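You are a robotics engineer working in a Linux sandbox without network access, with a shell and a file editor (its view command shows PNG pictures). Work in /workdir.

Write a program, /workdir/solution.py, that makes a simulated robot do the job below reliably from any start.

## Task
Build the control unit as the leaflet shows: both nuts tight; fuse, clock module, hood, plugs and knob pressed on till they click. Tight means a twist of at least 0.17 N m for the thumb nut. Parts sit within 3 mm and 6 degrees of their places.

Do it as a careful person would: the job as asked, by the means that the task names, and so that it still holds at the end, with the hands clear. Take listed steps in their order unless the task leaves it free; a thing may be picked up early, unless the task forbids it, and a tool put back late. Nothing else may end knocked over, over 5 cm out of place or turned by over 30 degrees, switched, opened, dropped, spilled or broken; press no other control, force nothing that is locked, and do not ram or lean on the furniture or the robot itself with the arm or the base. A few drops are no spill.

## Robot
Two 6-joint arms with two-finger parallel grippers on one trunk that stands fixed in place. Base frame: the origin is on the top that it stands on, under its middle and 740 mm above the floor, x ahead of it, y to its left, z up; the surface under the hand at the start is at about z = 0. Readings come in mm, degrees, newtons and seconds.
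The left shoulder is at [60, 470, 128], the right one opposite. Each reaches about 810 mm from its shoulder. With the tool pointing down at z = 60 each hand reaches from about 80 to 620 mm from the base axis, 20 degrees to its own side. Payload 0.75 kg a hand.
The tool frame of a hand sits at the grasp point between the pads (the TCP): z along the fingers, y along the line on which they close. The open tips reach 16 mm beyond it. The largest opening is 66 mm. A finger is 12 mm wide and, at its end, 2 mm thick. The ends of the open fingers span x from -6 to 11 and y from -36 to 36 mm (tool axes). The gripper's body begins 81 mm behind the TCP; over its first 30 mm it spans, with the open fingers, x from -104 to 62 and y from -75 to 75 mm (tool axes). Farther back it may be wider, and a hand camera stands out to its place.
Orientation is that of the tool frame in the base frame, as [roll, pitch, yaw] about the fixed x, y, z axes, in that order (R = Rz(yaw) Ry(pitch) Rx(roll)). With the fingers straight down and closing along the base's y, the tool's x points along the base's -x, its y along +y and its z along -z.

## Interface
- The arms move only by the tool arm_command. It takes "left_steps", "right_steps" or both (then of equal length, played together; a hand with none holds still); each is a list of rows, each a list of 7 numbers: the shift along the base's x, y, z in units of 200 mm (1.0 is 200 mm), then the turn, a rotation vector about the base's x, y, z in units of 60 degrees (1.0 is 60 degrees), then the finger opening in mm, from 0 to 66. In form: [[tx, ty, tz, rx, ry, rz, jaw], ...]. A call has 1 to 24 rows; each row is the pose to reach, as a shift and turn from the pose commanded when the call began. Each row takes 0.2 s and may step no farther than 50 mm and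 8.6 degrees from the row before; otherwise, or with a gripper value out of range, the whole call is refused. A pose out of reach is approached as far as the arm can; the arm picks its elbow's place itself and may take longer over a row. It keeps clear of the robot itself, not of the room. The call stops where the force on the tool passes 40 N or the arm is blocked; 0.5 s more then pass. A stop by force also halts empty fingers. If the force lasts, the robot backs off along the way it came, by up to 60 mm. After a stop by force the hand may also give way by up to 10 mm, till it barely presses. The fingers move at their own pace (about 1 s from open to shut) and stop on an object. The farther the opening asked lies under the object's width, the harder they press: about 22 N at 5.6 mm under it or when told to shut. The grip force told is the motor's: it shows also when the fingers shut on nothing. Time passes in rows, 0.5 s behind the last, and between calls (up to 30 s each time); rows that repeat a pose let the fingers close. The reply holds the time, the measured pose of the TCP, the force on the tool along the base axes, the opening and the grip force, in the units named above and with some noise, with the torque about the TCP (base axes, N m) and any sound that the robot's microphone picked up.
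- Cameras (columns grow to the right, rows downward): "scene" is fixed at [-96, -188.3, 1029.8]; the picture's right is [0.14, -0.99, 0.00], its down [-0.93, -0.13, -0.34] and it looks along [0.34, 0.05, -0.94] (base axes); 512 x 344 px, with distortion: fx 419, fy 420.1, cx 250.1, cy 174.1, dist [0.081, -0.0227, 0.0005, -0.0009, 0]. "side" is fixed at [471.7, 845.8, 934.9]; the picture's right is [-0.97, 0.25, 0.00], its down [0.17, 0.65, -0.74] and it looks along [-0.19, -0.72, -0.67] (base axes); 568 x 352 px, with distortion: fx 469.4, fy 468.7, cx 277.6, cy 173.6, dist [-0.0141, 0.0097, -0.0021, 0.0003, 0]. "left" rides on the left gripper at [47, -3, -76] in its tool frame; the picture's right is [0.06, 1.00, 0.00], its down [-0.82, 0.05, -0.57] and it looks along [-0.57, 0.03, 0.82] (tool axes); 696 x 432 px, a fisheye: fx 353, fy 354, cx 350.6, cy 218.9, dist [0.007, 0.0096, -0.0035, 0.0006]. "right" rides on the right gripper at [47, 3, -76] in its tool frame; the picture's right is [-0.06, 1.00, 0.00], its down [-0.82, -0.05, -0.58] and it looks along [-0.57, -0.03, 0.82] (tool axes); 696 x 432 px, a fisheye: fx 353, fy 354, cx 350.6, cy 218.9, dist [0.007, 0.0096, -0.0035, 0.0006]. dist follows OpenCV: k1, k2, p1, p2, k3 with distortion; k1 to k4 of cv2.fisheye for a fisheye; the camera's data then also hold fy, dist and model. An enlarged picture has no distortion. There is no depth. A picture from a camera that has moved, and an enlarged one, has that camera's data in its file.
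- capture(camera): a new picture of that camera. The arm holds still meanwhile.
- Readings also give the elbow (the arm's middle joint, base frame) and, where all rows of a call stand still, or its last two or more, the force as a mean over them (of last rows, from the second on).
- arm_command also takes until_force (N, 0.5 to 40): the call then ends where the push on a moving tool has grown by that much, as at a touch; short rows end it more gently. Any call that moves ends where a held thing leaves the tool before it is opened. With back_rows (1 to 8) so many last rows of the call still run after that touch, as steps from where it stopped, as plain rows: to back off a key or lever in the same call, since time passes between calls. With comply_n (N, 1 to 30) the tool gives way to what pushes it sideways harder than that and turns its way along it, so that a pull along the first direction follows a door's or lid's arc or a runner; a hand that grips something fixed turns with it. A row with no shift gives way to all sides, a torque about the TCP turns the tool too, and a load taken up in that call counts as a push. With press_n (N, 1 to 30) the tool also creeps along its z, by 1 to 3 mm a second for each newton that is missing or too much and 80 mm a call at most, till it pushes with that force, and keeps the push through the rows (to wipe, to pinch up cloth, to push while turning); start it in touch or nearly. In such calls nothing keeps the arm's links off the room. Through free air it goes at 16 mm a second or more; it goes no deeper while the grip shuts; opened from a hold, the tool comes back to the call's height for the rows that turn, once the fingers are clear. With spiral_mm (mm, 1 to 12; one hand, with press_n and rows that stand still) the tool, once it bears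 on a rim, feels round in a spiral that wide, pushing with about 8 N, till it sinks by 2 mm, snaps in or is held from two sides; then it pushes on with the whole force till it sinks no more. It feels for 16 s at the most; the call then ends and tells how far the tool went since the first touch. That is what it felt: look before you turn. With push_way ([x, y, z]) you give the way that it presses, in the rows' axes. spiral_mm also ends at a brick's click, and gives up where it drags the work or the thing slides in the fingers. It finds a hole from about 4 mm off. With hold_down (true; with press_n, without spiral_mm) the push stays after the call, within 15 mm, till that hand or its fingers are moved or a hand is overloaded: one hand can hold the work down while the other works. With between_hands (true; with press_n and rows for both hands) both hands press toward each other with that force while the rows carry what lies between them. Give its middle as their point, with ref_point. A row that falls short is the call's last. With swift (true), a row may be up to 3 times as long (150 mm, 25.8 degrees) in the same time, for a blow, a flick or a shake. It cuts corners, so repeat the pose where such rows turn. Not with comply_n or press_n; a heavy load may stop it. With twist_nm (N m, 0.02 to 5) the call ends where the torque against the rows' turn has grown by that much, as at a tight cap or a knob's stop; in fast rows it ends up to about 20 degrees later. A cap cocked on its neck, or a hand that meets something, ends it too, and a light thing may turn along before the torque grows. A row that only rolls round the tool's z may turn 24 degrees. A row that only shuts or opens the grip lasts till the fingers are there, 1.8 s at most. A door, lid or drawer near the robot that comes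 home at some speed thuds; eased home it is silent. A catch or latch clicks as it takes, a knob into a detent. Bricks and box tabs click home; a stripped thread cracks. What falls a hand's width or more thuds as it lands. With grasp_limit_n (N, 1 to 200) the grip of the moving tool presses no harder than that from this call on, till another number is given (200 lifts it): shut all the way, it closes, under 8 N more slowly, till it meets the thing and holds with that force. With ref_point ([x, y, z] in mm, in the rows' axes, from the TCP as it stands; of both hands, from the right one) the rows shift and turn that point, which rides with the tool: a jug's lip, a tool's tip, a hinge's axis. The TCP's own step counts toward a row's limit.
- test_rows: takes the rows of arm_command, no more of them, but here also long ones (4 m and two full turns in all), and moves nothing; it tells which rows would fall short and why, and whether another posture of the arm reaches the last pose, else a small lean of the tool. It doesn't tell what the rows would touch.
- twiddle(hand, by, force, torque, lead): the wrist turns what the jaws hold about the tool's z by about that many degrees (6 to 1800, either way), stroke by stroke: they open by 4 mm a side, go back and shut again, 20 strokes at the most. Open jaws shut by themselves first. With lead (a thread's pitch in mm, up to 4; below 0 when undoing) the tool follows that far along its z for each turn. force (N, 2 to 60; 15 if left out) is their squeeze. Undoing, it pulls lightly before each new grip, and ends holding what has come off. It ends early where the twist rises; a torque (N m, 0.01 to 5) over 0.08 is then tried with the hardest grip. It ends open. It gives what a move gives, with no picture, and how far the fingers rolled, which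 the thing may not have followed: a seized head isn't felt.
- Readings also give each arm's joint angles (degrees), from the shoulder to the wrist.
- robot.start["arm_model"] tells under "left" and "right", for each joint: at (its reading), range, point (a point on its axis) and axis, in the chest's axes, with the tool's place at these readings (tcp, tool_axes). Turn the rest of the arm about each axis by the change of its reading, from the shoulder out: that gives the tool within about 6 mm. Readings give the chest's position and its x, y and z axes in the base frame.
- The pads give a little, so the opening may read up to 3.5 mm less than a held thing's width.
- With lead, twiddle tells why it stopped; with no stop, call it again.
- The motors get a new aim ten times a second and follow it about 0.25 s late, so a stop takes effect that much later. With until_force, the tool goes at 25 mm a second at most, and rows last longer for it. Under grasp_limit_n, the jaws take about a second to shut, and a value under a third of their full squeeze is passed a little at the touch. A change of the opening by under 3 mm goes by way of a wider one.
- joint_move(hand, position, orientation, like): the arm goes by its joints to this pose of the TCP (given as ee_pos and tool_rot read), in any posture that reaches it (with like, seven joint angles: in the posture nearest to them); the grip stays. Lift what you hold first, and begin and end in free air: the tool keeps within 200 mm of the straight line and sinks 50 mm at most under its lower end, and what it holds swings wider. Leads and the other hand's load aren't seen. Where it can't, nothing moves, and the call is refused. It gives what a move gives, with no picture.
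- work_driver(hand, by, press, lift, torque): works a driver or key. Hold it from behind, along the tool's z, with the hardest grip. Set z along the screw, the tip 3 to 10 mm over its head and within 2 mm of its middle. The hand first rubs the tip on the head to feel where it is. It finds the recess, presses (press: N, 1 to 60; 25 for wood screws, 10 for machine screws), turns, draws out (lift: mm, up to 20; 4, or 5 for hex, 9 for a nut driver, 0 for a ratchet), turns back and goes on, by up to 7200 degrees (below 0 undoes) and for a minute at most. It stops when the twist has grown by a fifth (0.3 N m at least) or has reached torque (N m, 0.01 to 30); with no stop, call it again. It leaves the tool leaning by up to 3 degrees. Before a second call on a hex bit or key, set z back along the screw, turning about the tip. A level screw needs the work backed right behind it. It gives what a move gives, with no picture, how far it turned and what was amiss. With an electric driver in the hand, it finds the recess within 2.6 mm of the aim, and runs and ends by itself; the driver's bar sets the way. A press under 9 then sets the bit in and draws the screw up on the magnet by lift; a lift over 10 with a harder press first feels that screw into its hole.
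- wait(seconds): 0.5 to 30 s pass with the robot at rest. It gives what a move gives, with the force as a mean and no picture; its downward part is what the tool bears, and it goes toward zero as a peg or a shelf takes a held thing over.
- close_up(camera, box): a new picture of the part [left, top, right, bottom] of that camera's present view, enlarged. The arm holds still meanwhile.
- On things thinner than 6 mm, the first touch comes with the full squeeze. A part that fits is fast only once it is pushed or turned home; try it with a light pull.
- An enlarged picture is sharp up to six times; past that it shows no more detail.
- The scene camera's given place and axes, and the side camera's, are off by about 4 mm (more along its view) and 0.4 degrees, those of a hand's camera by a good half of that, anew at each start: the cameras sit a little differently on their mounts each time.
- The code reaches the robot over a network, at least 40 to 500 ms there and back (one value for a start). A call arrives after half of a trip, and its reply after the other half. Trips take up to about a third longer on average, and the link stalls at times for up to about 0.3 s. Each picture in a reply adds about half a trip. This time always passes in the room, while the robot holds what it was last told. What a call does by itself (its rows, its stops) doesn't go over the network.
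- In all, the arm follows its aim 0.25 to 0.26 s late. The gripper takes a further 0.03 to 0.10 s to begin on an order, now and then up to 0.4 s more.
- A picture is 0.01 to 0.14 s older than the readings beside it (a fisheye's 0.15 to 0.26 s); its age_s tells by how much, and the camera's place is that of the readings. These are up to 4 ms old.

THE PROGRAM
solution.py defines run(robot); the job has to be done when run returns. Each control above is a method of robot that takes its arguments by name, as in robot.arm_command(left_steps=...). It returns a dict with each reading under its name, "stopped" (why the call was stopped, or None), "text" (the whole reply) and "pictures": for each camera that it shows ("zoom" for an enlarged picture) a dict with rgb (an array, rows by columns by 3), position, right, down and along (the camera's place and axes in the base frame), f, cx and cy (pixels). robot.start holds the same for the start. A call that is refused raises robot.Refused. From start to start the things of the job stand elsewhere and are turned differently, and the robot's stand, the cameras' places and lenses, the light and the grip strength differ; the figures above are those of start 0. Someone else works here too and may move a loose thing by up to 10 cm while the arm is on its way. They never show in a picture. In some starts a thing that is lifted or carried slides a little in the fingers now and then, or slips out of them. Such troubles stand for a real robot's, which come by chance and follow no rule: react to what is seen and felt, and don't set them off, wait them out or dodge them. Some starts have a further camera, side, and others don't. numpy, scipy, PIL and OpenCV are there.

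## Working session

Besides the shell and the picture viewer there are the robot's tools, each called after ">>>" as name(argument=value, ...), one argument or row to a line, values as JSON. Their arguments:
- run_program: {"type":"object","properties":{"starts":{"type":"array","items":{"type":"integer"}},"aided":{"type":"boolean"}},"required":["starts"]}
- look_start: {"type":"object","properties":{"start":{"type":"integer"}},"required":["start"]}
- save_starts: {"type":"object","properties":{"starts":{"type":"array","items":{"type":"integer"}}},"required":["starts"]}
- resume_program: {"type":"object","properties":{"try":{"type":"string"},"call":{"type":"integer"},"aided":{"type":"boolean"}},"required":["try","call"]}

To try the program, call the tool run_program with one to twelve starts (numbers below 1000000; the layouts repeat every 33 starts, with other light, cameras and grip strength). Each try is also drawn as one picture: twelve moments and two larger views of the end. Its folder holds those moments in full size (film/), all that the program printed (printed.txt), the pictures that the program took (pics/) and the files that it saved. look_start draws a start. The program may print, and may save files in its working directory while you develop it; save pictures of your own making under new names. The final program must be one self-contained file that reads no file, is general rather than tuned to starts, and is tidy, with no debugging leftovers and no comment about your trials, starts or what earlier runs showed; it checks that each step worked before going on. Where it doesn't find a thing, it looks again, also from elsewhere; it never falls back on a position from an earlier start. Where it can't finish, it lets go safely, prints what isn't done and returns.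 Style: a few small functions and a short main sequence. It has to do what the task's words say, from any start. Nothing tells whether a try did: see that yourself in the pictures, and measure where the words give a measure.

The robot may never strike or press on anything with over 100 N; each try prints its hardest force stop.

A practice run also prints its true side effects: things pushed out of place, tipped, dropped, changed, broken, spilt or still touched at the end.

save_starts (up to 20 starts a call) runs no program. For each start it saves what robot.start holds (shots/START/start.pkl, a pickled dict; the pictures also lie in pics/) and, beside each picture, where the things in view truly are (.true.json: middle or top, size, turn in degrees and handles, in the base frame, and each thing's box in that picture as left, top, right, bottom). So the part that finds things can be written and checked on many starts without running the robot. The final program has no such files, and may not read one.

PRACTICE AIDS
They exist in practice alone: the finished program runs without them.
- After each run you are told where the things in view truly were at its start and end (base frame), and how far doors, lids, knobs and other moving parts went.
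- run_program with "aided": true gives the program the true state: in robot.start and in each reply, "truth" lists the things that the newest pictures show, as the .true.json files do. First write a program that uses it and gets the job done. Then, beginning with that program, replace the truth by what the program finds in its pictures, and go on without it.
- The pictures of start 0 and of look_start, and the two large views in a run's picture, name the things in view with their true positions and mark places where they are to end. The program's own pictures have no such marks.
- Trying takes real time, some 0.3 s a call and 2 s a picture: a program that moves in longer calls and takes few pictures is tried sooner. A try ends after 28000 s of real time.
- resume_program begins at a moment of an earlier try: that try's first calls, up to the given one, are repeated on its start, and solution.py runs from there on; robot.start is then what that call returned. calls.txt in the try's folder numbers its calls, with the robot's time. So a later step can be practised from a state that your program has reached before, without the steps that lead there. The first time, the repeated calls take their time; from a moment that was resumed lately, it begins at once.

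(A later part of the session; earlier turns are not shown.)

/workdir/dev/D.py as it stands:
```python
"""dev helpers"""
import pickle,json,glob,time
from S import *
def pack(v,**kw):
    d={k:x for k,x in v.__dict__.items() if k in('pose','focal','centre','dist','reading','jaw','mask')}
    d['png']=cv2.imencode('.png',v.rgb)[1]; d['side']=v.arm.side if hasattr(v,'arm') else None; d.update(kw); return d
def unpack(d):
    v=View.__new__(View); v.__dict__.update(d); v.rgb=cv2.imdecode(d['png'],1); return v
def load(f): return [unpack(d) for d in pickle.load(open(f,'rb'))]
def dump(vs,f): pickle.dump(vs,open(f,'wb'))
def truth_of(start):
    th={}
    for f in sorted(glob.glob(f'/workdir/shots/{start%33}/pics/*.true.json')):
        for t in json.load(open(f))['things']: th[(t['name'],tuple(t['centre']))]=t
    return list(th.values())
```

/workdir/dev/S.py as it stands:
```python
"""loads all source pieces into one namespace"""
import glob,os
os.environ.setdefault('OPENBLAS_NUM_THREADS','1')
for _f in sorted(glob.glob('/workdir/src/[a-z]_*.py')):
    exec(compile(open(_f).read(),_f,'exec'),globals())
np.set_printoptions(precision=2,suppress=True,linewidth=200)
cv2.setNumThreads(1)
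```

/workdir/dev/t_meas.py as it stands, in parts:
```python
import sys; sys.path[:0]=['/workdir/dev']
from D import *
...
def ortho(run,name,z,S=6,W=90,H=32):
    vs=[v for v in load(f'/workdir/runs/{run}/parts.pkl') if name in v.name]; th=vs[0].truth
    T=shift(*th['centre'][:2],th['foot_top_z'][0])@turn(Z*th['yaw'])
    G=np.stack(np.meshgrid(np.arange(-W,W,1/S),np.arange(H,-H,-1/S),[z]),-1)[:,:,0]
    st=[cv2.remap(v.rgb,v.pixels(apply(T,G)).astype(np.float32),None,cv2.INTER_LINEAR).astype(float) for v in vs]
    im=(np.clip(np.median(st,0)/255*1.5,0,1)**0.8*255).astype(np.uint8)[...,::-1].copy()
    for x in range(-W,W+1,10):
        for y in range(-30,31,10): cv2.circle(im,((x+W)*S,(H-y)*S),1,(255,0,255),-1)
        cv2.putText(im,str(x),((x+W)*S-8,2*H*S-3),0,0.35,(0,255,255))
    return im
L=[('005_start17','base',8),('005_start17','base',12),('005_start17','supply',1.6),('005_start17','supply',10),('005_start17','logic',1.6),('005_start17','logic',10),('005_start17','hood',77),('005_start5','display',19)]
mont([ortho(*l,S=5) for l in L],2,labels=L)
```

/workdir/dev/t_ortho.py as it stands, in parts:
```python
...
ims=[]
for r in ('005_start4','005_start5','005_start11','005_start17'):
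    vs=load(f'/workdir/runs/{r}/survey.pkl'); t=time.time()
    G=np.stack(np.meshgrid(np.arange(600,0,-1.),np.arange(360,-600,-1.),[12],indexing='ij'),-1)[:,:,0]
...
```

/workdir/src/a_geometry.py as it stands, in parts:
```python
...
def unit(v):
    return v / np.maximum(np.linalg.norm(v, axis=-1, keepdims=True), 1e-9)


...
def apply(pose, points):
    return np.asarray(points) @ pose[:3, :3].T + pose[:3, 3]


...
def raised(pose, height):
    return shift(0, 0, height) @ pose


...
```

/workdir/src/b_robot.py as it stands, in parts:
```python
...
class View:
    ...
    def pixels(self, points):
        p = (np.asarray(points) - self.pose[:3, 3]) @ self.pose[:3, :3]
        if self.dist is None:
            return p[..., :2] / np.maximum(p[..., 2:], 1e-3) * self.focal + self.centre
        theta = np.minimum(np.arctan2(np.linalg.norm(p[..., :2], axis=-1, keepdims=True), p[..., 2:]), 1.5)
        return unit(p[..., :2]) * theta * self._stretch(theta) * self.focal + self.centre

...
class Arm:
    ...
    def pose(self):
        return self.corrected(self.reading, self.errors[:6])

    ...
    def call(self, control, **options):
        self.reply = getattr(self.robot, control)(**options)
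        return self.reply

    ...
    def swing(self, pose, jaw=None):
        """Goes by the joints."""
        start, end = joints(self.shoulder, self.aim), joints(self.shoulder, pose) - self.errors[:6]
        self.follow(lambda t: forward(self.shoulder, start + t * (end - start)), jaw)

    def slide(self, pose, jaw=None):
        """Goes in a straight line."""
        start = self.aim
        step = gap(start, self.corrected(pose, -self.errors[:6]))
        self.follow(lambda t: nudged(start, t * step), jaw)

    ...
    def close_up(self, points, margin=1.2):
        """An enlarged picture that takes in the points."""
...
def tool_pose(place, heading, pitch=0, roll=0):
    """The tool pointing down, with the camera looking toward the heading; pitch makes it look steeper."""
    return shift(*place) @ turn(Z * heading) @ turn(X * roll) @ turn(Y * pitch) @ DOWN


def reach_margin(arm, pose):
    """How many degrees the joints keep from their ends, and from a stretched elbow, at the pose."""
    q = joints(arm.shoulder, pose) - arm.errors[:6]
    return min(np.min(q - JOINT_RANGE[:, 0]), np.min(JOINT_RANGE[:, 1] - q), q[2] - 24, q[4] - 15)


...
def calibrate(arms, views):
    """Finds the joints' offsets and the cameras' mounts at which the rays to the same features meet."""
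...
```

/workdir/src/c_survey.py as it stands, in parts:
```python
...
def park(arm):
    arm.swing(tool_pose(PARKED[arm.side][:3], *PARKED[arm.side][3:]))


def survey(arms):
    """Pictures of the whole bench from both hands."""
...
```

View /workdir/pics/m1.png

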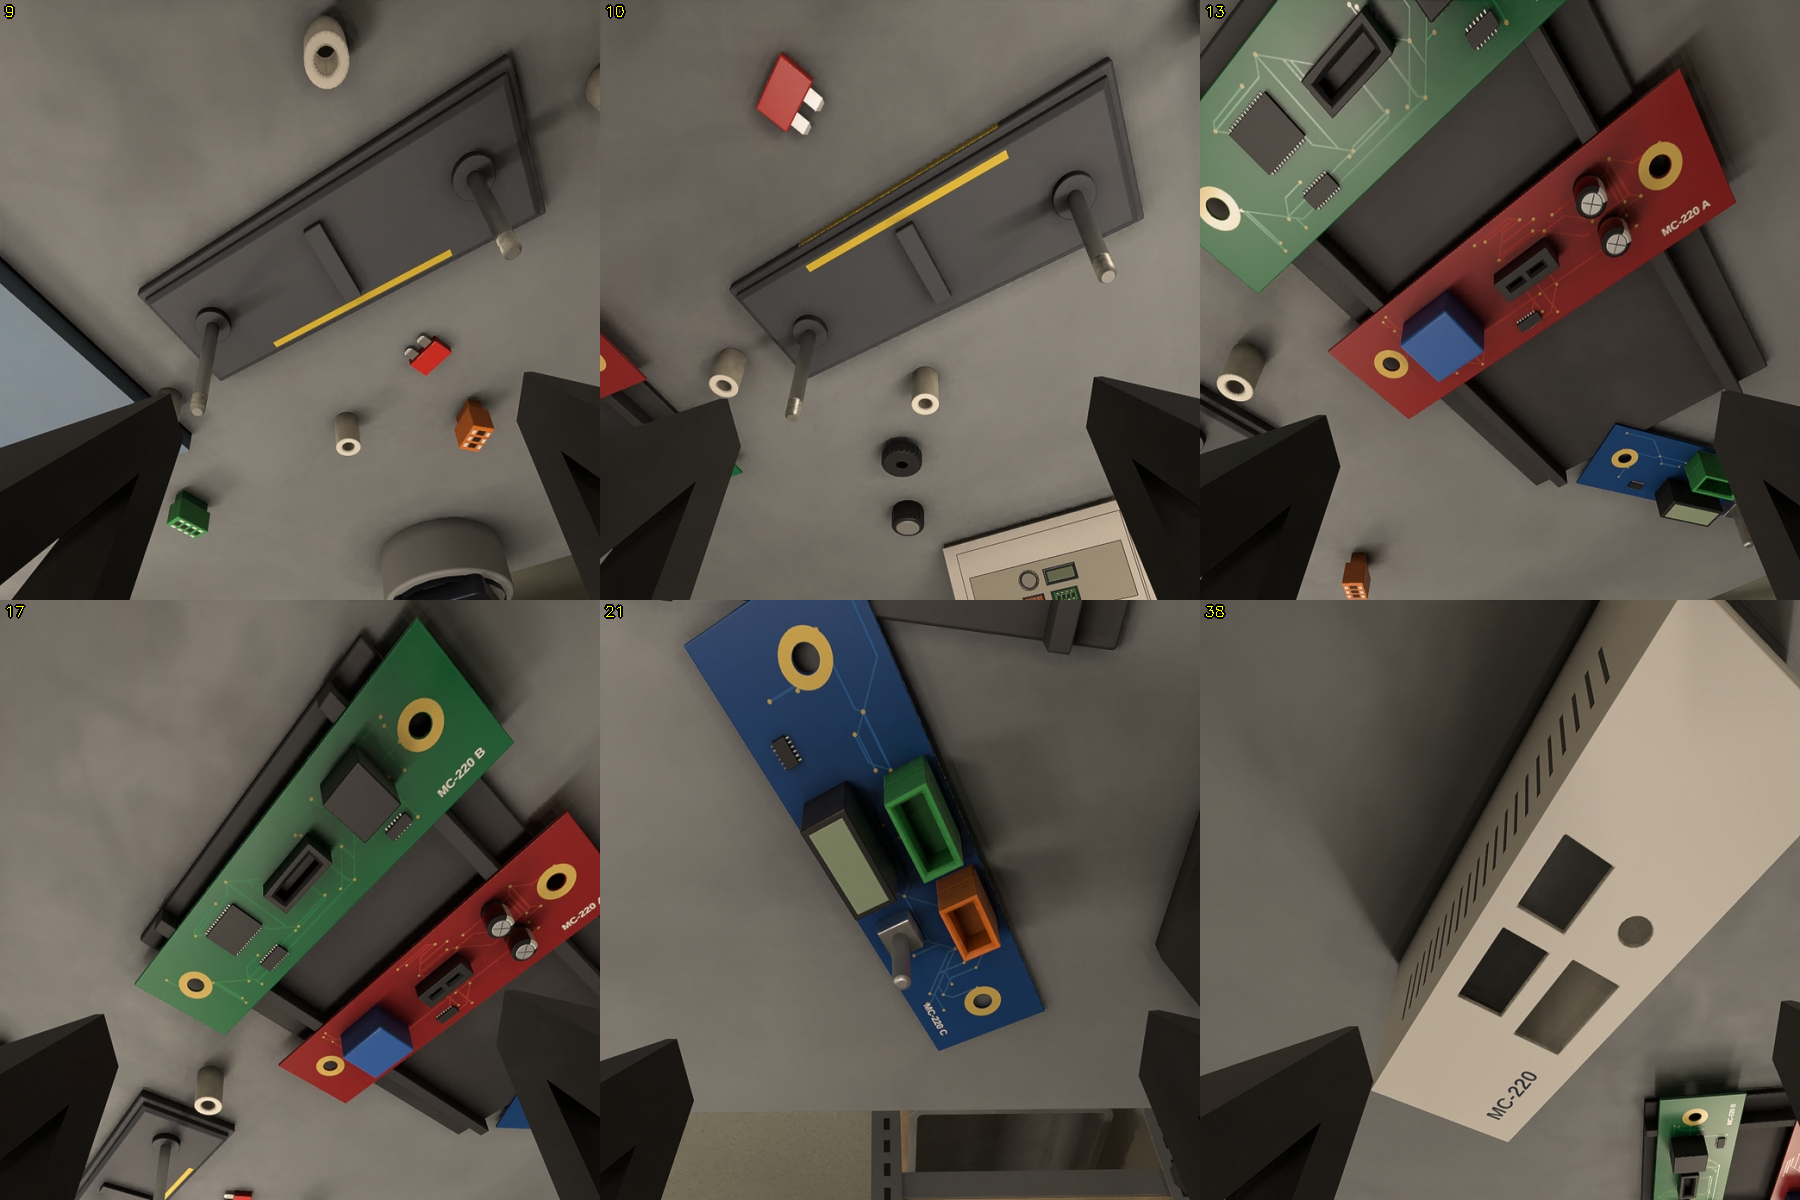

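```bash
cd /workdir && python - <<'E'
import sys; sys.path.insert(0,'/workdir/dev')
from D import *
for s in range(20):
    out=[]
    for t in truth_of(s):
        n=t['name'].replace('control ','').replace('unit ','').replace(' board','').replace('terminal ','').replace('blade ','').replace('thumb ','').replace(' module','')
        if t['tilt']>2 and not(n=='fuse' and t['tilt']==90 and t['foot_top_z'][0]<1) or t['foot_top_z'][0]>0.5 or (n=='fuse' and t['tilt']<80): out.append(f"{n}({t['centre'][0]:.0f},{t['centre'][1]:.0f},{t['centre'][2]:.0f})t{t['tilt']}")
    b=[t for t in truth_of(s) if 'base' in t['name']][0]
    print(s,len(truth_of(s)),b['centre'][:2],b['yaw'],' '.join(out))
for r in ('005_start4','005_start17'):
    vs=load(f'/workdir/runs/{r}/survey.pkl')
    G=np.stack(np.meshgrid(np.arange(450,50,-4.),np.arange(300,-500,-4.),[0],indexing='ij'),-1)[:,:,0]
    med=[]
    for v in vs:
        uv=v.pixels(G).astype(np.float32); im=cv2.remap(v.rgb,uv,None,cv2.INTER_LINEAR)
        ok=(cv2.remap(v.mask,uv,None,cv2.INTER_NEAREST)>0)&(unit(v.pose[:3,3]-G)[...,2]>0.62)
        med.append(np.median(im[ok],axis=0).astype(int).tolist())
    print(med)
E
```

```text
0 16 [224.0, -34.0] 3.0 supply(337,-263,22)t0 display(193,-207,25)t7 spacer(323,112,25)t0 nut(429,74,21)t0
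1 16 [113.0, -42.0] 98.0 logic(420,-290,21)t0 display(247,-293,29)t0 spacer(307,-212,7)t90 nut(219,91,21)t0
2 16 [387.0, -97.0] 5.0 supply(315,-255,22)t0 logic(440,-227,16)t18 display(202,-263,24)t8
3 16 [260.0, -43.0] -88.0 supply(171,-299,18)t8 spacer(273,73,25)t0 clock(409,89,17)t0
4 16 [264.0, -51.0] -98.0 supply(226,-240,22)t0 logic(304,-238,21)t0 display(56,-252,23)t5 spacer(389,255,23)t0 spacer(197,189,7)t90 clock(291,54,7)t90 knob(170,-171,11)t16
5 16 [364.0, -66.0] -172.0 logic(393,-305,21)t0 spacer(269,170,7)t90 plug(408,176,10)t90 knob(324,106,22)t0
6 16 [244.0, -42.0] -83.0 supply(158,-187,16)t19 logic(345,-315,18)t10 spacer(169,128,7)t90 nut(207,170,21)t0
7 16 [292.0, -48.0] 90.0 logic(410,-342,16)t6 spacer(198,259,7)t90 spacer(321,107,25)t0 nut(244,-204,15)t56 knob(187,131,11)t88
8 16 [243.0, -109.0] -16.0 supply(177,-328,22)t0 logic(254,-315,21)t0
9 16 [262.0, -72.0] 152.0 supply(182,-259,22)t0 logic(291,-238,20)t8 display(55,-222,25)t7 spacer(235,194,25)t0 plug(423,231,7)t90
10 16 [248.0, -37.0] -115.0 logic(366,-242,12)t0 display(244,-252,29)t0 knob(419,-174,10)t13
11 16 [244.0, -46.0] -94.0 logic(384,-203,21)t9 nut(366,239,7)t180
12 16 [248.0, -126.0] 128.0 supply(297,-307,22)t0 logic(375,-304,21)t0 spacer(378,-15,25)t0
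13 16 [273.0, -9.0] -93.0 logic(277,-288,21)t0 spacer(413,202,25)t0 spacer(294,175,25)t0 nut(216,217,21)t0
14 16 [169.0, -69.0] -174.0 supply(336,-177,19)t7 logic(419,-167,18)t7 display(208,-314,27)t8 spacer(303,246,7)t90 spacer(250,219,7)t90 nut(340,89,21)t0
15 16 [293.0, -107.0] -179.0 logic(373,-309,20)t10 display(262,-244,29)t0
16 16 [272.0, -52.0] -95.0 supply(308,-248,22)t0 display(185,-255,24)t23 spacer(245,152,25)t0 knob(334,74,22)t0
17 16 [265.0, -50.0] -90.0 supply(219,-277,22)t0 logic(297,-284,21)t0 nut(337,169,21)t0
18 16 [156.0, -12.0] -156.0 supply(277,-266,22)t0 logic(352,-288,21)t0 display(145,-150,22)t17 spacer(298,51,7)t90 fuse(297,180,17)t0
19 16 [271.0, -55.0] 90.0 supply(250,-249,22)t0 logic(368,-231,18)t21 display(89,-277,23)t5 nut(355,127,21)t0 knob(361,191,22)t0
[[144, 156, 156], [136, 142, 142], [127, 132, 132], [128, 136, 136], [128, 133, 134], [117, 121, 121], [111, 113, 112], [141, 149, 150], [132, 139, 139], [101, 107, 108], [99, 107, 107], [108, 119, 119], [102, 111, 111], [118, 129, 130], [102, 111, 112], [96, 103, 104], [102, 112, 111], [99, 107, 105]]
[[129, 134, 126], [138, 140, 130], [138, 138, 128], [125, 127, 118], [130, 133, 124], [111, 110, 102], [128, 127, 118], [147, 149, 141], [148, 150, 140], [109, 100, 92], [94, 82, 73], [126, 120, 109], [115, 109, 99], [141, 135, 124], [105, 98, 90], [103, 96, 89], [117, 109, 100], [130, 123, 110]]
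```

```bash
cd /workdir && mkdir -p data && cat > solution.py <<'E'
import sys,os; sys.path.insert(0,'/workdir/dev')
from D import *
def run(robot):
    start=int(os.getcwd().split('start')[-1])
    arms=[Arm(robot,s) for s in ('left','right')]
    things=robot.start['truth']
    views=survey(arms); calibrate(arms,views)
    dump([pack(v) for v in views],f'/workdir/data/survey{start}.pkl'); dump([a.errors for a in arms],f'/workdir/data/errors{start}.pkl'); out=[]
    for arm in arms:
        for th in things:
            c=np.array(th['centre']); size=np.array(th['size'])
            if (c[1]>20)!=(arm.side=='left'): continue
            odd=th['tilt']>12 and not(th['name']=='blade fuse' and th['foot_top_z'][0]<1) or (th['foot_top_z'][0]>1 and size.max()<100 and th['name']!='spacer')
            if not odd: continue
            big=size.max()>100
            box=c+np.array(list(itertools.product((-1,1),repeat=3)))*size.max()*(0.42 if big else 0.6)*[1,1,0.3 if big else 1]
            n=0
            for hd,pitch in ((0,0),(80,0),(-80,0),(180,-10),(40,20),(-40,20)):
                az=np.degrees(np.arctan2(*(c-arm.shoulder)[1::-1]))
                T=tool_pose((0,0,0),az+hd,pitch)
                d=(T@arm.mount)[:3,:3]@unit(np.array([0,-0.38 if big else -0.25,1]))
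                T[:3,3]=c-d*(230 if big else 185)-(T@arm.mount)[:3,3]
                B=apply(T,list(itertools.product((-104,62),(-75,75),(-81,-150))))
                if reach_margin(arm,T)<3 or (B[:,0]-0.57*B[:,2]).max()>460 and c[1]>-380 or np.hypot(B[:,0],B[:,1]).min()<70 or T[2,3]<85 or n==2: continue
                try:
                    arm.swing(raised(T,30) if T[2,3]<120 else T,66); arm.slide(T); arm.call('wait',seconds=0.5)
                except Trouble as e: print(e); continue
                out.append(pack(arm.close_up(box,1.0),name=th['name'],truth=th)); n+=1
                if T[2,3]<120: arm.slide(raised(T,30))
        park(arm)
    dump(out,f'/workdir/data/odd{start}.pkl'); print(len(out))
E
```

```text
(no output)
```

>>> run_program(
  starts=[0,1,2,3,6,7,9,10,14,16],
  aided=true,
)

```text
start 0: the program ran to its end; ended at 112 s after 72 calls; force stops 0; side effects: none; picture: runs/006_start0/film.png
truly, at the start (base frame, mm): control unit base middle [224.0, -34.0, 36.0], turned 3.0 degrees; supply board middle [337.0, -263.0, 22.0], turned -90.0 degrees; logic board middle [169.0, -340.0, 8.0], turned -81.0 degrees; display board middle [193.0, -207.0, 25.0], turned -19.0 degrees; spacer middle [237.0, 242.0, 11.0], turned 113.0 degrees; spacer middle [323.0, 112.0, 25.0], turned 119.0 degrees; spacer middle [345.0, -30.0, 11.0], turned 7.0 degrees; spacer middle [192.0, 136.0, 11.0], turned 160.0 degrees; thumb nut middle [429.0, 74.0, 21.0], turned 60.0 degrees; thumb nut middle [387.0, -128.0, 7.0], turned 1.0 degrees; blade fuse middle [346.0, -143.0, 3.0], turned 115.0 degrees; clock module middle [91.0, 56.0, 9.0], turned -56.0 degrees; terminal plug middle [436.0, -121.0, 13.0], turned -95.0 degrees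; terminal plug middle [352.0, 224.0, 13.0], turned 160.0 degrees; control knob middle [210.0, -126.0, 8.0], turned -96.0 degrees; control unit hood middle [359.0, -429.0, 38.0], turned 33.0 degrees
truly, at the end (base frame, mm): control unit base middle [224.0, -34.0, 36.0], turned 3.0 degrees; supply board middle [337.0, -263.0, 22.0], turned -90.0 degrees; logic board middle [169.0, -340.0, 8.0], turned -81.0 degrees; display board middle [193.0, -207.0, 25.0], turned -19.0 degrees; spacer middle [237.0, 242.0, 11.0], turned 113.0 degrees; spacer middle [323.0, 112.0, 25.0], turned 119.0 degrees; spacer middle [345.0, -30.0, 11.0], turned 7.0 degrees; spacer middle [192.0, 136.0, 11.0], turned 160.0 degrees; thumb nut middle [429.0, 74.0, 21.0], turned 60.0 degrees; thumb nut middle [387.0, -128.0, 7.0], turned 1.0 degrees; blade fuse middle [346.0, -143.0, 3.0], turned 115.0 degrees; clock module middle [91.0, 56.0, 9.0], turned -56.0 degrees; terminal plug middle [436.0, -121.0, 13.0], turned -95.0 degrees; terminal plug middle [352.0, 224.0, 13.0], turned 160.0 degrees; control knob middle [210.0, -126.0, 8.0], turned -96.0 degrees; control unit hood middle [359.0, -429.0, 38.0], turned 33.0 degrees
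calibration [[ 0.87 -0.31  0.14 -2.02  0.02  1.15 -2.9   1.91  0.35 -0.15  0.08  0.04]
 [ 0.58 -0.08  0.19 -1.02 -1.61  4.26 -3.1  -0.33  3.01  0.01 -0.13 -0.05]] 2715 4357
2

start 1: the program ran to its end; ended at 129 s after 82 calls; force stops 0; side effects: none; picture: runs/006_start1/film.png
truly, at the start (base frame, mm): control unit base middle [113.0, -42.0, 36.0], turned 98.0 degrees; supply board middle [158.0, -283.0, 9.0], turned -105.0 degrees; logic board middle [420.0, -290.0, 21.0], turned 72.0 degrees; display board middle [247.0, -293.0, 29.0], turned -94.0 degrees; spacer middle [353.0, -139.0, 11.0], turned 176.0 degrees; spacer middle [318.0, -195.0, 11.0], turned -123.0 degrees; spacer middle [418.0, 179.0, 11.0], turned 150.0 degrees; spacer middle [307.0, -212.0, 7.0], turned 174.0 degrees; thumb nut middle [234.0, -102.0, 7.0], turned -156.0 degrees; thumb nut middle [219.0, 91.0, 21.0], turned 101.0 degrees; blade fuse middle [318.0, 172.0, 3.0], turned -27.0 degrees; clock module middle [544.0, 195.0, 9.0], turned 65.0 degrees; terminal plug middle [119.0, 105.0, 13.0], turned -74.0 degrees; terminal plug middle [350.0, -94.0, 13.0], turned 16.0 degrees; control knob middle [457.0, -103.0, 8.0], turned 71.0 degrees; control unit hood middle [309.0, -532.0, 38.0], turned 114.0 degrees
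truly, at the end (base frame, mm): control unit base middle [113.0, -42.0, 36.0], turned 98.0 degrees; supply board middle [158.0, -283.0, 9.0], turned -105.0 degrees; logic board middle [420.0, -290.0, 21.0], turned 72.0 degrees; display board middle [247.0, -293.0, 29.0], turned -94.0 degrees; spacer middle [353.0, -139.0, 11.0], turned 176.0 degrees; spacer middle [318.0, -195.0, 11.0], turned -123.0 degrees; spacer middle [418.0, 179.0, 11.0], turned 150.0 degrees; spacer middle [307.0, -212.0, 7.0], turned 174.0 degrees; thumb nut middle [234.0, -102.0, 7.0], turned -156.0 degrees; thumb nut middle [219.0, 91.0, 21.0], turned 101.0 degrees; blade fuse middle [318.0, 172.0, 3.0], turned -27.0 degrees; clock module middle [544.0, 195.0, 9.0], turned 65.0 degrees; terminal plug middle [119.0, 105.0, 13.0], turned -74.0 degrees; terminal plug middle [350.0, -94.0, 13.0], turned 16.0 degrees; control knob middle [457.0, -103.0, 8.0], turned 71.0 degrees; control unit hood middle [309.0, -532.0, 38.0], turned 114.0 degrees
calibration [[-0.45  0.55 -0.79  0.33 -0.17  0.73 -0.03 -2.84 -0.67 -0.    0.06  0.09]
 [-0.81  0.05  0.22  1.38  0.32  0.96 -1.74  0.35 -2.57  0.01 -0.04 -0.03]] 2412 4023
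4

start 2: the program ran to its end; ended at 116 s after 70 calls; force stops 0; side effects: none; picture: runs/006_start2/film.png
truly, at the start (base frame, mm): control unit base middle [387.0, -97.0, 36.0], turned 5.0 degrees; supply board middle [315.0, -255.0, 22.0], turned -90.0 degrees; logic board middle [440.0, -227.0, 16.0], turned -93.0 degrees; display board middle [202.0, -263.0, 24.0], turned -34.0 degrees; spacer middle [442.0, -29.0, 11.0], turned 161.0 degrees; spacer middle [278.0, 236.0, 11.0], turned 142.0 degrees; spacer middle [459.0, 194.0, 11.0], turned 42.0 degrees; spacer middle [179.0, -61.0, 11.0], turned -99.0 degrees; thumb nut middle [371.0, 13.0, 7.0], turned -9.0 degrees; thumb nut middle [452.0, 30.0, 7.0], turned -111.0 degrees; blade fuse middle [178.0, 9.0, 3.0], turned -153.0 degrees; clock module middle [297.0, 33.0, 9.0], turned 19.0 degrees; terminal plug middle [131.0, 16.0, 13.0], turned -103.0 degrees; terminal plug middle [317.0, 225.0, 13.0], turned -33.0 degrees; control knob middle [241.0, 19.0, 8.0], turned -105.0 degrees; control unit hood middle [293.0, -454.0, 38.0], turned 52.0 degrees
truly, at the end (base frame, mm): control unit base middle [387.0, -97.0, 36.0], turned 5.0 degrees; supply board middle [315.0, -255.0, 22.0], turned -90.0 degrees; logic board middle [440.0, -227.0, 16.0], turned -93.0 degrees; display board middle [202.0, -263.0, 24.0], turned -34.0 degrees; spacer middle [442.0, -29.0, 11.0], turned 161.0 degrees; spacer middle [278.0, 236.0, 11.0], turned 142.0 degrees; spacer middle [459.0, 194.0, 11.0], turned 42.0 degrees; spacer middle [179.0, -61.0, 11.0], turned -99.0 degrees; thumb nut middle [371.0, 13.0, 7.0], turned -9.0 degrees; thumb nut middle [452.0, 30.0, 7.0], turned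 -111.0 degrees; blade fuse middle [178.0, 9.0, 3.0], turned -153.0 degrees; clock module middle [297.0, 33.0, 9.0], turned 19.0 degrees; terminal plug middle [131.0, 16.0, 13.0], turned -103.0 degrees; terminal plug middle [317.0, 225.0, 13.0], turned -33.0 degrees; control knob middle [241.0, 19.0, 8.0], turned -105.0 degrees; control unit hood middle [293.0, -454.0, 38.0], turned 52.0 degrees
calibration [[-0.82  0.23 -0.3   2.49  0.02  0.35 -2.65  3.75  0.03  0.08 -0.16 -0.17]
 [ 0.45 -0.06 -0.08 -1.31 -0.26 -2.49 -1.34 -0.96 -0.41 -0.22  0.27  0.18]] 3065 4797
2

start 3: the program ran to its end; ended at 129 s after 72 calls; force stops 0; side effects: none; picture: runs/006_start3/film.png
truly, at the start (base frame, mm): control unit base middle [260.0, -43.0, 36.0], turned -88.0 degrees; supply board middle [171.0, -299.0, 18.0], turned -174.0 degrees; logic board middle [377.0, -63.0, 8.0], turned -71.0 degrees; display board middle [97.0, -160.0, 16.0], turned -95.0 degrees; spacer middle [153.0, 102.0, 11.0], turned 30.0 degrees; spacer middle [273.0, 73.0, 25.0], turned 95.0 degrees; spacer middle [460.0, 250.0, 11.0], turned -97.0 degrees; spacer middle [292.0, -158.0, 11.0], turned -126.0 degrees; thumb nut middle [502.0, 216.0, 7.0], turned -116.0 degrees; thumb nut middle [158.0, -11.0, 7.0], turned -10.0 degrees; blade fuse middle [466.0, 23.0, 3.0], turned -106.0 degrees; clock module middle [409.0, 89.0, 17.0], turned -90.0 degrees; terminal plug middle [487.0, 165.0, 13.0], turned -171.0 degrees; terminal plug middle [333.0, 40.0, 13.0], turned -180.0 degrees; control knob middle [182.0, 192.0, 8.0], turned 138.0 degrees; control unit hood middle [266.0, -463.0, 38.0], turned 137.0 degrees
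truly, at the end (base frame, mm): control unit base middle [260.0, -43.0, 36.0], turned -88.0 degrees; supply board middle [171.0, -299.0, 18.0], turned -174.0 degrees; logic board middle [377.0, -63.0, 8.0], turned -71.0 degrees; display board middle [97.0, -160.0, 16.0], turned -95.0 degrees; spacer middle [153.0, 102.0, 11.0], turned 30.0 degrees; spacer middle [273.0, 73.0, 25.0], turned 95.0 degrees; spacer middle [460.0, 250.0, 11.0], turned -97.0 degrees; spacer middle [292.0, -158.0, 11.0], turned -126.0 degrees; thumb nut middle [502.0, 216.0, 7.0], turned -116.0 degrees; thumb nut middle [158.0, -11.0, 7.0], turned -10.0 degrees; blade fuse middle [466.0, 23.0, 3.0], turned -106.0 degrees; clock module middle [409.0, 89.0, 17.0], turned -90.0 degrees; terminal plug middle [487.0, 165.0, 13.0], turned -171.0 degrees; terminal plug middle [333.0, 40.0, 13.0], turned -180.0 degrees; control knob middle [182.0, 192.0, 8.0], turned 138.0 degrees; control unit hood middle [266.0, -463.0, 38.0], turned 137.0 degrees
calibration [[ 0.39  0.39 -0.5  -2.66 -2.04 -2.32 -1.41  2.3   0.36  0.06  0.15  0.05]
 [-1.2  -0.03  0.29  2.73 -1.22 -6.44 -1.41  2.58  0.91  0.18  0.04 -0.07]] 3044 5424
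2

start 6: the program ran to its end; ended at 143 s after 90 calls; force stops 0; side effects: none; picture: runs/006_start6/film.png
truly, at the start (base frame, mm): control unit base middle [244.0, -42.0, 36.0], turned -83.0 degrees; supply board middle [158.0, -187.0, 16.0], turned 175.0 degrees; logic board middle [345.0, -315.0, 18.0], turned 11.0 degrees; display board middle [340.0, -50.0, 16.0], turned -86.0 degrees; spacer middle [154.0, 89.0, 11.0], turned 2.0 degrees; spacer middle [412.0, 85.0, 11.0], turned 45.0 degrees; spacer middle [169.0, 128.0, 7.0], turned 96.0 degrees; spacer middle [369.0, -156.0, 11.0], turned 85.0 degrees; thumb nut middle [207.0, 170.0, 21.0], turned 123.0 degrees; thumb nut middle [159.0, -125.0, 7.0], turned -20.0 degrees; blade fuse middle [302.0, 69.0, 3.0], turned -163.0 degrees; clock module middle [414.0, -51.0, 9.0], turned -7.0 degrees; terminal plug middle [461.0, 68.0, 13.0], turned 140.0 degrees; terminal plug middle [400.0, 16.0, 13.0], turned 136.0 degrees; control knob middle [155.0, 23.0, 8.0], turned 177.0 degrees; control unit hood middle [231.0, -498.0, 38.0], turned 64.0 degrees
truly, at the end (base frame, mm): control unit base middle [244.0, -42.0, 36.0], turned -83.0 degrees; supply board middle [158.0, -187.0, 16.0], turned 175.0 degrees; logic board middle [345.0, -315.0, 18.0], turned 11.0 degrees; display board middle [340.0, -50.0, 16.0], turned -86.0 degrees; spacer middle [154.0, 89.0, 11.0], turned 2.0 degrees; spacer middle [412.0, 85.0, 11.0], turned 45.0 degrees; spacer middle [169.0, 128.0, 7.0], turned 96.0 degrees; spacer middle [369.0, -156.0, 11.0], turned 85.0 degrees; thumb nut middle [207.0, 170.0, 21.0], turned 123.0 degrees; thumb nut middle [159.0, -125.0, 7.0], turned -20.0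 degrees; blade fuse middle [302.0, 69.0, 3.0], turned -163.0 degrees; clock module middle [414.0, -51.0, 9.0], turned -7.0 degrees; terminal plug middle [461.0, 68.0, 13.0], turned 140.0 degrees; terminal plug middle [400.0, 16.0, 13.0], turned 136.0 degrees; control knob middle [155.0, 23.0, 8.0], turned 177.0 degrees; control unit hood middle [231.0, -498.0, 38.0], turned 64.0 degrees
calibration [[-0.68 -0.08  0.18  2.72  0.69  1.81 -1.81  1.9  -3.05  0.02  0.18  0.11]
 [-0.43  0.03 -0.36  2.02  0.52  0.29 -2.09  0.08  2.5  -0.14  0.14  0.1 ]] 2980 4631
6

start 7: the program ran to its end; ended at 139 s after 92 calls; force stops 0; side effects: none; picture: runs/006_start7/film.png
truly, at the start (base frame, mm): control unit base middle [292.0, -48.0, 36.0], turned 90.0 degrees; supply board middle [92.0, -253.0, 9.0], turned 154.0 degrees; logic board middle [410.0, -342.0, 16.0], turned 94.0 degrees; display board middle [152.0, -43.0, 16.0], turned 58.0 degrees; spacer middle [159.0, 158.0, 11.0], turned 81.0 degrees; spacer middle [431.0, 44.0, 11.0], turned -54.0 degrees; spacer middle [198.0, 259.0, 7.0], turned -178.0 degrees; spacer middle [321.0, 107.0, 25.0], turned -136.0 degrees; thumb nut middle [495.0, 198.0, 7.0], turned -76.0 degrees; thumb nut middle [244.0, -204.0, 15.0], turned 156.0 degrees; blade fuse middle [414.0, -70.0, 3.0], turned 48.0 degrees; clock module middle [377.0, -127.0, 9.0], turned -168.0 degrees; terminal plug middle [95.0, 172.0, 13.0], turned -170.0 degrees; terminal plug middle [388.0, 25.0, 13.0], turned -92.0 degrees; control knob middle [187.0, 131.0, 11.0], turned -98.0 degrees; control unit hood middle [275.0, -441.0, 38.0], turned 94.0 degrees
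truly, at the end (base frame, mm): control unit base middle [292.0, -48.0, 36.0], turned 90.0 degrees; supply board middle [92.0, -253.0, 9.0], turned 154.0 degrees; logic board middle [410.0, -342.0, 16.0], turned 94.0 degrees; display board middle [152.0, -43.0, 16.0], turned 58.0 degrees; spacer middle [159.0, 158.0, 11.0], turned 81.0 degrees; spacer middle [431.0, 44.0, 11.0], turned -54.0 degrees; spacer middle [198.0, 259.0, 7.0], turned -178.0 degrees; spacer middle [321.0, 107.0, 25.0], turned -136.0 degrees; thumb nut middle [495.0, 198.0, 7.0], turned -76.0 degrees; thumb nut middle [244.0, -204.0, 15.0], turned 156.0 degrees; blade fuse middle [414.0, -70.0, 3.0], turned 48.0 degrees; clock module middle [377.0, -127.0, 9.0], turned -168.0 degrees; terminal plug middle [95.0, 172.0, 13.0], turned -170.0 degrees; terminal plug middle [388.0, 25.0, 13.0], turned -92.0 degrees; control knob middle [187.0, 131.0, 11.0], turned -98.0 degrees; control unit hood middle [275.0, -441.0, 38.0], turned 94.0 degrees
calibration [[ 0.65  0.25  0.05 -1.96  2.31  1.02  2.22  1.54 -0.45 -0.02  0.04  0.01]
 [-1.4   0.52  0.23  4.75  0.98 -0.35  1.05  3.98  2.6   0.14  0.07 -0.02]] 2668 4765
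6

start 9: the program ran to its end; ended at 115 s after 72 calls; force stops 0; side effects: none; picture: runs/006_start9/film.png
truly, at the start (base frame, mm): control unit base middle [262.0, -72.0, 36.0], turned 152.0 degrees; supply board middle [182.0, -259.0, 22.0], turned -114.0 degrees; logic board middle [291.0, -238.0, 20.0], turned -107.0 degrees; display board middle [55.0, -222.0, 25.0], turned 115.0 degrees; spacer middle [440.0, 54.0, 11.0], turned 31.0 degrees; spacer middle [235.0, 194.0, 25.0], turned -111.0 degrees; spacer middle [250.0, 56.0, 11.0], turned 25.0 degrees; spacer middle [142.0, -66.0, 11.0], turned -85.0 degrees; thumb nut middle [396.0, -7.0, 7.0], turned -57.0 degrees; thumb nut middle [365.0, 228.0, 7.0], turned -176.0 degrees; blade fuse middle [301.0, 28.0, 3.0], turned -50.0 degrees; clock module middle [151.0, 38.0, 9.0], turned 85.0 degrees; terminal plug middle [423.0, 231.0, 7.0], turned -140.0 degrees; terminal plug middle [170.0, 168.0, 13.0], turned 158.0 degrees; control knob middle [174.0, 115.0, 8.0], turned -116.0 degrees; control unit hood middle [443.0, -492.0, 38.0], turned -92.0 degrees
truly, at the end (base frame, mm): control unit base middle [262.0, -72.0, 36.0], turned 152.0 degrees; supply board middle [182.0, -259.0, 22.0], turned -114.0 degrees; logic board middle [291.0, -238.0, 20.0], turned -107.0 degrees; display board middle [55.0, -222.0, 25.0], turned 115.0 degrees; spacer middle [440.0, 54.0, 11.0], turned 31.0 degrees; spacer middle [235.0, 194.0, 25.0], turned -111.0 degrees; spacer middle [250.0, 56.0, 11.0], turned 25.0 degrees; spacer middle [142.0, -66.0, 11.0], turned -85.0 degrees; thumb nut middle [396.0, -7.0, 7.0], turned -57.0 degrees; thumb nut middle [365.0, 228.0, 7.0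], turned -176.0 degrees; blade fuse middle [301.0, 28.0, 3.0], turned -50.0 degrees; clock module middle [151.0, 38.0, 9.0], turned 85.0 degrees; terminal plug middle [423.0, 231.0, 7.0], turned -140.0 degrees; terminal plug middle [170.0, 168.0, 13.0], turned 158.0 degrees; control knob middle [174.0, 115.0, 8.0], turned -116.0 degrees; control unit hood middle [443.0, -492.0, 38.0], turned -92.0 degrees
calibration [[-0.72  0.07 -0.37  1.35  0.28 -0.66 -0.04 -1.58 -5.4  -0.03  0.18  0.15]
 [-0.33 -0.11 -0.05  0.11  1.07  3.21 -0.95  0.59  0.3  -0.06 -0.05 -0.02]] 2710 3950
2

start 10: the program ran to its end; ended at 133 s after 72 calls; force stops 0; side effects: none; picture: runs/006_start10/film.png
truly, at the start (base frame, mm): control unit base middle [248.0, -37.0, 36.0], turned -115.0 degrees; supply board middle [164.0, -301.0, 9.0], turned -93.0 degrees; logic board middle [366.0, -242.0, 12.0], turned -178.0 degrees; display board middle [244.0, -252.0, 29.0], turned -88.0 degrees; spacer middle [368.0, 246.0, 11.0], turned 43.0 degrees; spacer middle [177.0, 217.0, 11.0], turned -125.0 degrees; spacer middle [142.0, -16.0, 11.0], turned 135.0 degrees; spacer middle [213.0, 231.0, 11.0], turned 75.0 degrees; thumb nut middle [351.0, 16.0, 7.0], turned -35.0 degrees; thumb nut middle [386.0, -64.0, 7.0], turned 1.0 degrees; blade fuse middle [149.0, 39.0, 3.0], turned -126.0 degrees; clock module middle [107.0, 172.0, 9.0], turned 129.0 degrees; terminal plug middle [490.0, 180.0, 13.0], turned 32.0 degrees; terminal plug middle [539.0, 184.0, 13.0], turned 154.0 degrees; control knob middle [419.0, -174.0, 10.0], turned 0.0 degrees; control unit hood middle [363.0, -464.0, 38.0], turned -15.0 degrees
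truly, at the end (base frame, mm): control unit base middle [248.0, -37.0, 36.0], turned -115.0 degrees; supply board middle [164.0, -301.0, 9.0], turned -93.0 degrees; logic board middle [366.0, -242.0, 12.0], turned -178.0 degrees; display board middle [244.0, -252.0, 29.0], turned -88.0 degrees; spacer middle [368.0, 246.0, 11.0], turned 43.0 degrees; spacer middle [177.0, 217.0, 11.0], turned -125.0 degrees; spacer middle [142.0, -16.0, 11.0], turned 135.0 degrees; spacer middle [213.0, 231.0, 11.0], turned 75.0 degrees; thumb nut middle [351.0, 16.0, 7.0], turned -35.0 degrees; thumb nut middle [386.0, -64.0, 7.0], turned 1.0 degrees; blade fuse middle [149.0, 39.0, 3.0], turned -126.0 degrees; clock module middle [107.0, 172.0, 9.0], turned 129.0 degrees; terminal plug middle [490.0, 180.0, 13.0], turned 32.0 degrees; terminal plug middle [539.0, 184.0, 13.0], turned 154.0 degrees; control knob middle [419.0, -174.0, 10.0], turned 0.0 degrees; control unit hood middle [363.0, -464.0, 38.0], turned -15.0 degrees
calibration [[ 1.03 -0.12  0.1  -1.28  1.36 -0.36 -3.02  2.32  0.53 -0.12  0.03 -0.01]
 [ 0.32  0.02 -0.    1.09 -1.67  2.42  2.69  0.77 -5.4   0.07 -0.02 -0.01]] 2852 4376
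2

start 14: the program ran to its end; ended at 143 s after 92 calls; force stops 0; side effects: none; picture: runs/006_start14/film.png
truly, at the start (base frame, mm): control unit base middle [169.0, -69.0, 36.0], turned -174.0 degrees; supply board middle [336.0, -177.0, 19.0], turned -85.0 degrees; logic board middle [419.0, -167.0, 18.0], turned -102.0 degrees; display board middle [208.0, -314.0, 27.0], turned -175.0 degrees; spacer middle [352.0, -67.0, 11.0], turned -119.0 degrees; spacer middle [303.0, 246.0, 7.0], turned -171.0 degrees; spacer middle [496.0, 192.0, 11.0], turned 31.0 degrees; spacer middle [250.0, 219.0, 7.0], turned -179.0 degrees; thumb nut middle [340.0, 89.0, 21.0], turned -137.0 degrees; thumb nut middle [74.0, -168.0, 7.0], turned -46.0 degrees; blade fuse middle [176.0, 124.0, 3.0], turned -147.0 degrees; clock module middle [321.0, -28.0, 9.0], turned 95.0 degrees; terminal plug middle [86.0, 87.0, 13.0], turned -44.0 degrees; terminal plug middle [141.0, 209.0, 13.0], turned -101.0 degrees; control knob middle [175.0, -145.0, 8.0], turned -14.0 degrees; control unit hood middle [440.0, -479.0, 38.0], turned -46.0 degrees
truly, at the end (base frame, mm): control unit base middle [169.0, -69.0, 36.0], turned -174.0 degrees; supply board middle [336.0, -177.0, 19.0], turned -85.0 degrees; logic board middle [419.0, -167.0, 18.0], turned -102.0 degrees; display board middle [208.0, -314.0, 27.0], turned -175.0 degrees; spacer middle [352.0, -67.0, 11.0], turned -119.0 degrees; spacer middle [303.0, 246.0, 7.0], turned -171.0 degrees; spacer middle [496.0, 192.0, 11.0], turned 31.0 degrees; spacer middle [250.0, 219.0, 7.0], turned -179.0 degrees; thumb nut middle [340.0, 89.0, 21.0], turned -137.0 degrees; thumb nut middle [74.0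, -168.0, 7.0], turned -46.0 degrees; blade fuse middle [176.0, 124.0, 3.0], turned -147.0 degrees; clock module middle [321.0, -28.0, 9.0], turned 95.0 degrees; terminal plug middle [86.0, 87.0, 13.0], turned -44.0 degrees; terminal plug middle [141.0, 209.0, 13.0], turned -101.0 degrees; control knob middle [175.0, -145.0, 8.0], turned -14.0 degrees; control unit hood middle [440.0, -479.0, 38.0], turned -46.0 degrees
calibration [[-0.02  0.05 -0.24 -0.33 -0.12  4.8   4.83 -0.68 -4.58  0.04 -0.19 -0.09]
 [ 1.13  0.22 -0.15 -3.92 -0.01  2.56  0.53  2.57 -2.05 -0.04  0.09  0.04]] 3248 5398
6

start 16: the program ran to its end; ended at 131 s after 80 calls; force stops 0; side effects: none; picture: runs/006_start16/film.png
truly, at the start (base frame, mm): control unit base middle [272.0, -52.0, 36.0], turned -95.0 degrees; supply board middle [308.0, -248.0, 22.0], turned -95.0 degrees; logic board middle [433.0, -115.0, 8.0], turned -92.0 degrees; display board middle [185.0, -255.0, 24.0], turned -96.0 degrees; spacer middle [152.0, -14.0, 11.0], turned 139.0 degrees; spacer middle [354.0, -98.0, 11.0], turned 160.0 degrees; spacer middle [245.0, 152.0, 25.0], turned -176.0 degrees; spacer middle [453.0, 265.0, 11.0], turned -80.0 degrees; thumb nut middle [346.0, -37.0, 7.0], turned -69.0 degrees; thumb nut middle [145.0, 89.0, 7.0], turned 112.0 degrees; blade fuse middle [262.0, 223.0, 3.0], turned -60.0 degrees; clock module middle [175.0, -89.0, 9.0], turned -30.0 degrees; terminal plug middle [423.0, -5.0, 13.0], turned 167.0 degrees; terminal plug middle [512.0, 180.0, 13.0], turned -10.0 degrees; control knob middle [334.0, 74.0, 22.0], turned 31.0 degrees; control unit hood middle [263.0, -423.0, 38.0], turned 0.0 degrees
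truly, at the end (base frame, mm): control unit base middle [272.0, -52.0, 36.0], turned -95.0 degrees; supply board middle [308.0, -248.0, 22.0], turned -95.0 degrees; logic board middle [433.0, -115.0, 8.0], turned -92.0 degrees; display board middle [185.0, -255.0, 24.0], turned -96.0 degrees; spacer middle [152.0, -14.0, 11.0], turned 139.0 degrees; spacer middle [354.0, -98.0, 11.0], turned 160.0 degrees; spacer middle [245.0, 152.0, 25.0], turned -176.0 degrees; spacer middle [453.0, 265.0, 11.0], turned -80.0 degrees; thumb nut middle [346.0, -37.0, 7.0], turned -69.0 degrees; thumb nut middle [145.0, 89.0, 7.0], turned 112.0 degrees; blade fuse middle [262.0, 223.0, 3.0], turned -60.0 degrees; clock module middle [175.0, -89.0, 9.0], turned -30.0 degrees; terminal plug middle [423.0, -5.0, 13.0], turned 167.0 degrees; terminal plug middle [512.0, 180.0, 13.0], turned -10.0 degrees; control knob middle [334.0, 74.0, 22.0], turned 31.0 degrees; control unit hood middle [263.0, -423.0, 38.0], turned 0.0 degrees
calibration [[-0.16  0.26 -0.31  1.88  2.24  1.28  4.67  0.86 -5.22 -0.02 -0.07 -0.06]
 [ 1.7   0.05 -0.05 -3.36 -0.96 -1.94  1.13  0.31 -1.14 -0.07  0.17  0.1 ]] 3242 4844
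4
```

```bash
cd /workdir; ls data; tail -qn 3 runs/006_*/printed.txt
```

```text
errors0.pkl
errors1.pkl
errors10.pkl
errors14.pkl
errors16.pkl
errors2.pkl
errors3.pkl
errors6.pkl
errors7.pkl
errors9.pkl
odd0.pkl
odd1.pkl
odd10.pkl
odd14.pkl
odd16.pkl
odd2.pkl
odd3.pkl
odd6.pkl
odd7.pkl
odd9.pkl
survey0.pkl
survey1.pkl
survey10.pkl
survey14.pkl
survey16.pkl
survey2.pkl
survey3.pkl
survey6.pkl
survey7.pkl
survey9.pkl
calibration [[ 0.87 -0.31  0.14 -2.02  0.02  1.15 -2.9   1.91  0.35 -0.15  0.08  0.04]
 [ 0.58 -0.08  0.19 -1.02 -1.61  4.26 -3.1  -0.33  3.01  0.01 -0.13 -0.05]] 2715 4357
2
calibration [[-0.45  0.55 -0.79  0.33 -0.17  0.73 -0.03 -2.84 -0.67 -0.    0.06  0.09]
 [-0.81  0.05  0.22  1.38  0.32  0.96 -1.74  0.35 -2.57  0.01 -0.04 -0.03]] 2412 4023
4
calibration [[ 1.03 -0.12  0.1  -1.28  1.36 -0.36 -3.02  2.32  0.53 -0.12  0.03 -0.01]
 [ 0.32  0.02 -0.    1.09 -1.67  2.42  2.69  0.77 -5.4   0.07 -0.02 -0.01]] 2852 4376
2
calibration [[-0.02  0.05 -0.24 -0.33 -0.12  4.8   4.83 -0.68 -4.58  0.04 -0.19 -0.09]
 [ 1.13  0.22 -0.15 -3.92 -0.01  2.56  0.53  2.57 -2.05 -0.04  0.09  0.04]] 3248 5398
6
calibration [[-0.16  0.26 -0.31  1.88  2.24  1.28  4.67  0.86 -5.22 -0.02 -0.07 -0.06]
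 [ 1.7   0.05 -0.05 -3.36 -0.96 -1.94  1.13  0.31 -1.14 -0.07  0.17  0.1 ]] 3242 4844
4
calibration [[-0.82  0.23 -0.3   2.49  0.02  0.35 -2.65  3.75  0.03  0.08 -0.16 -0.17]
 [ 0.45 -0.06 -0.08 -1.31 -0.26 -2.49 -1.34 -0.96 -0.41 -0.22  0.27  0.18]] 3065 4797
2
calibration [[ 0.39  0.39 -0.5  -2.66 -2.04 -2.32 -1.41  2.3   0.36  0.06  0.15  0.05]
 [-1.2  -0.03  0.29  2.73 -1.22 -6.44 -1.41  2.58  0.91  0.18  0.04 -0.07]] 3044 5424
2
calibration [[-0.68 -0.08  0.18  2.72  0.69  1.81 -1.81  1.9  -3.05  0.02  0.18  0.11]
 [-0.43  0.03 -0.36  2.02  0.52  0.29 -2.09  0.08  2.5  -0.14  0.14  0.1 ]] 2980 4631
6
calibration [[ 0.65  0.25  0.05 -1.96  2.31  1.02  2.22  1.54 -0.45 -0.02  0.04  0.01]
 [-1.4   0.52  0.23  4.75  0.98 -0.35  1.05  3.98  2.6   0.14  0.07 -0.02]] 2668 4765
6
calibration [[-0.72  0.07 -0.37  1.35  0.28 -0.66 -0.04 -1.58 -5.4  -0.03  0.18  0.15]
 [-0.33 -0.11 -0.05  0.11  1.07  3.21 -0.95  0.59  0.3  -0.06 -0.05 -0.02]] 2710 3950
2
```

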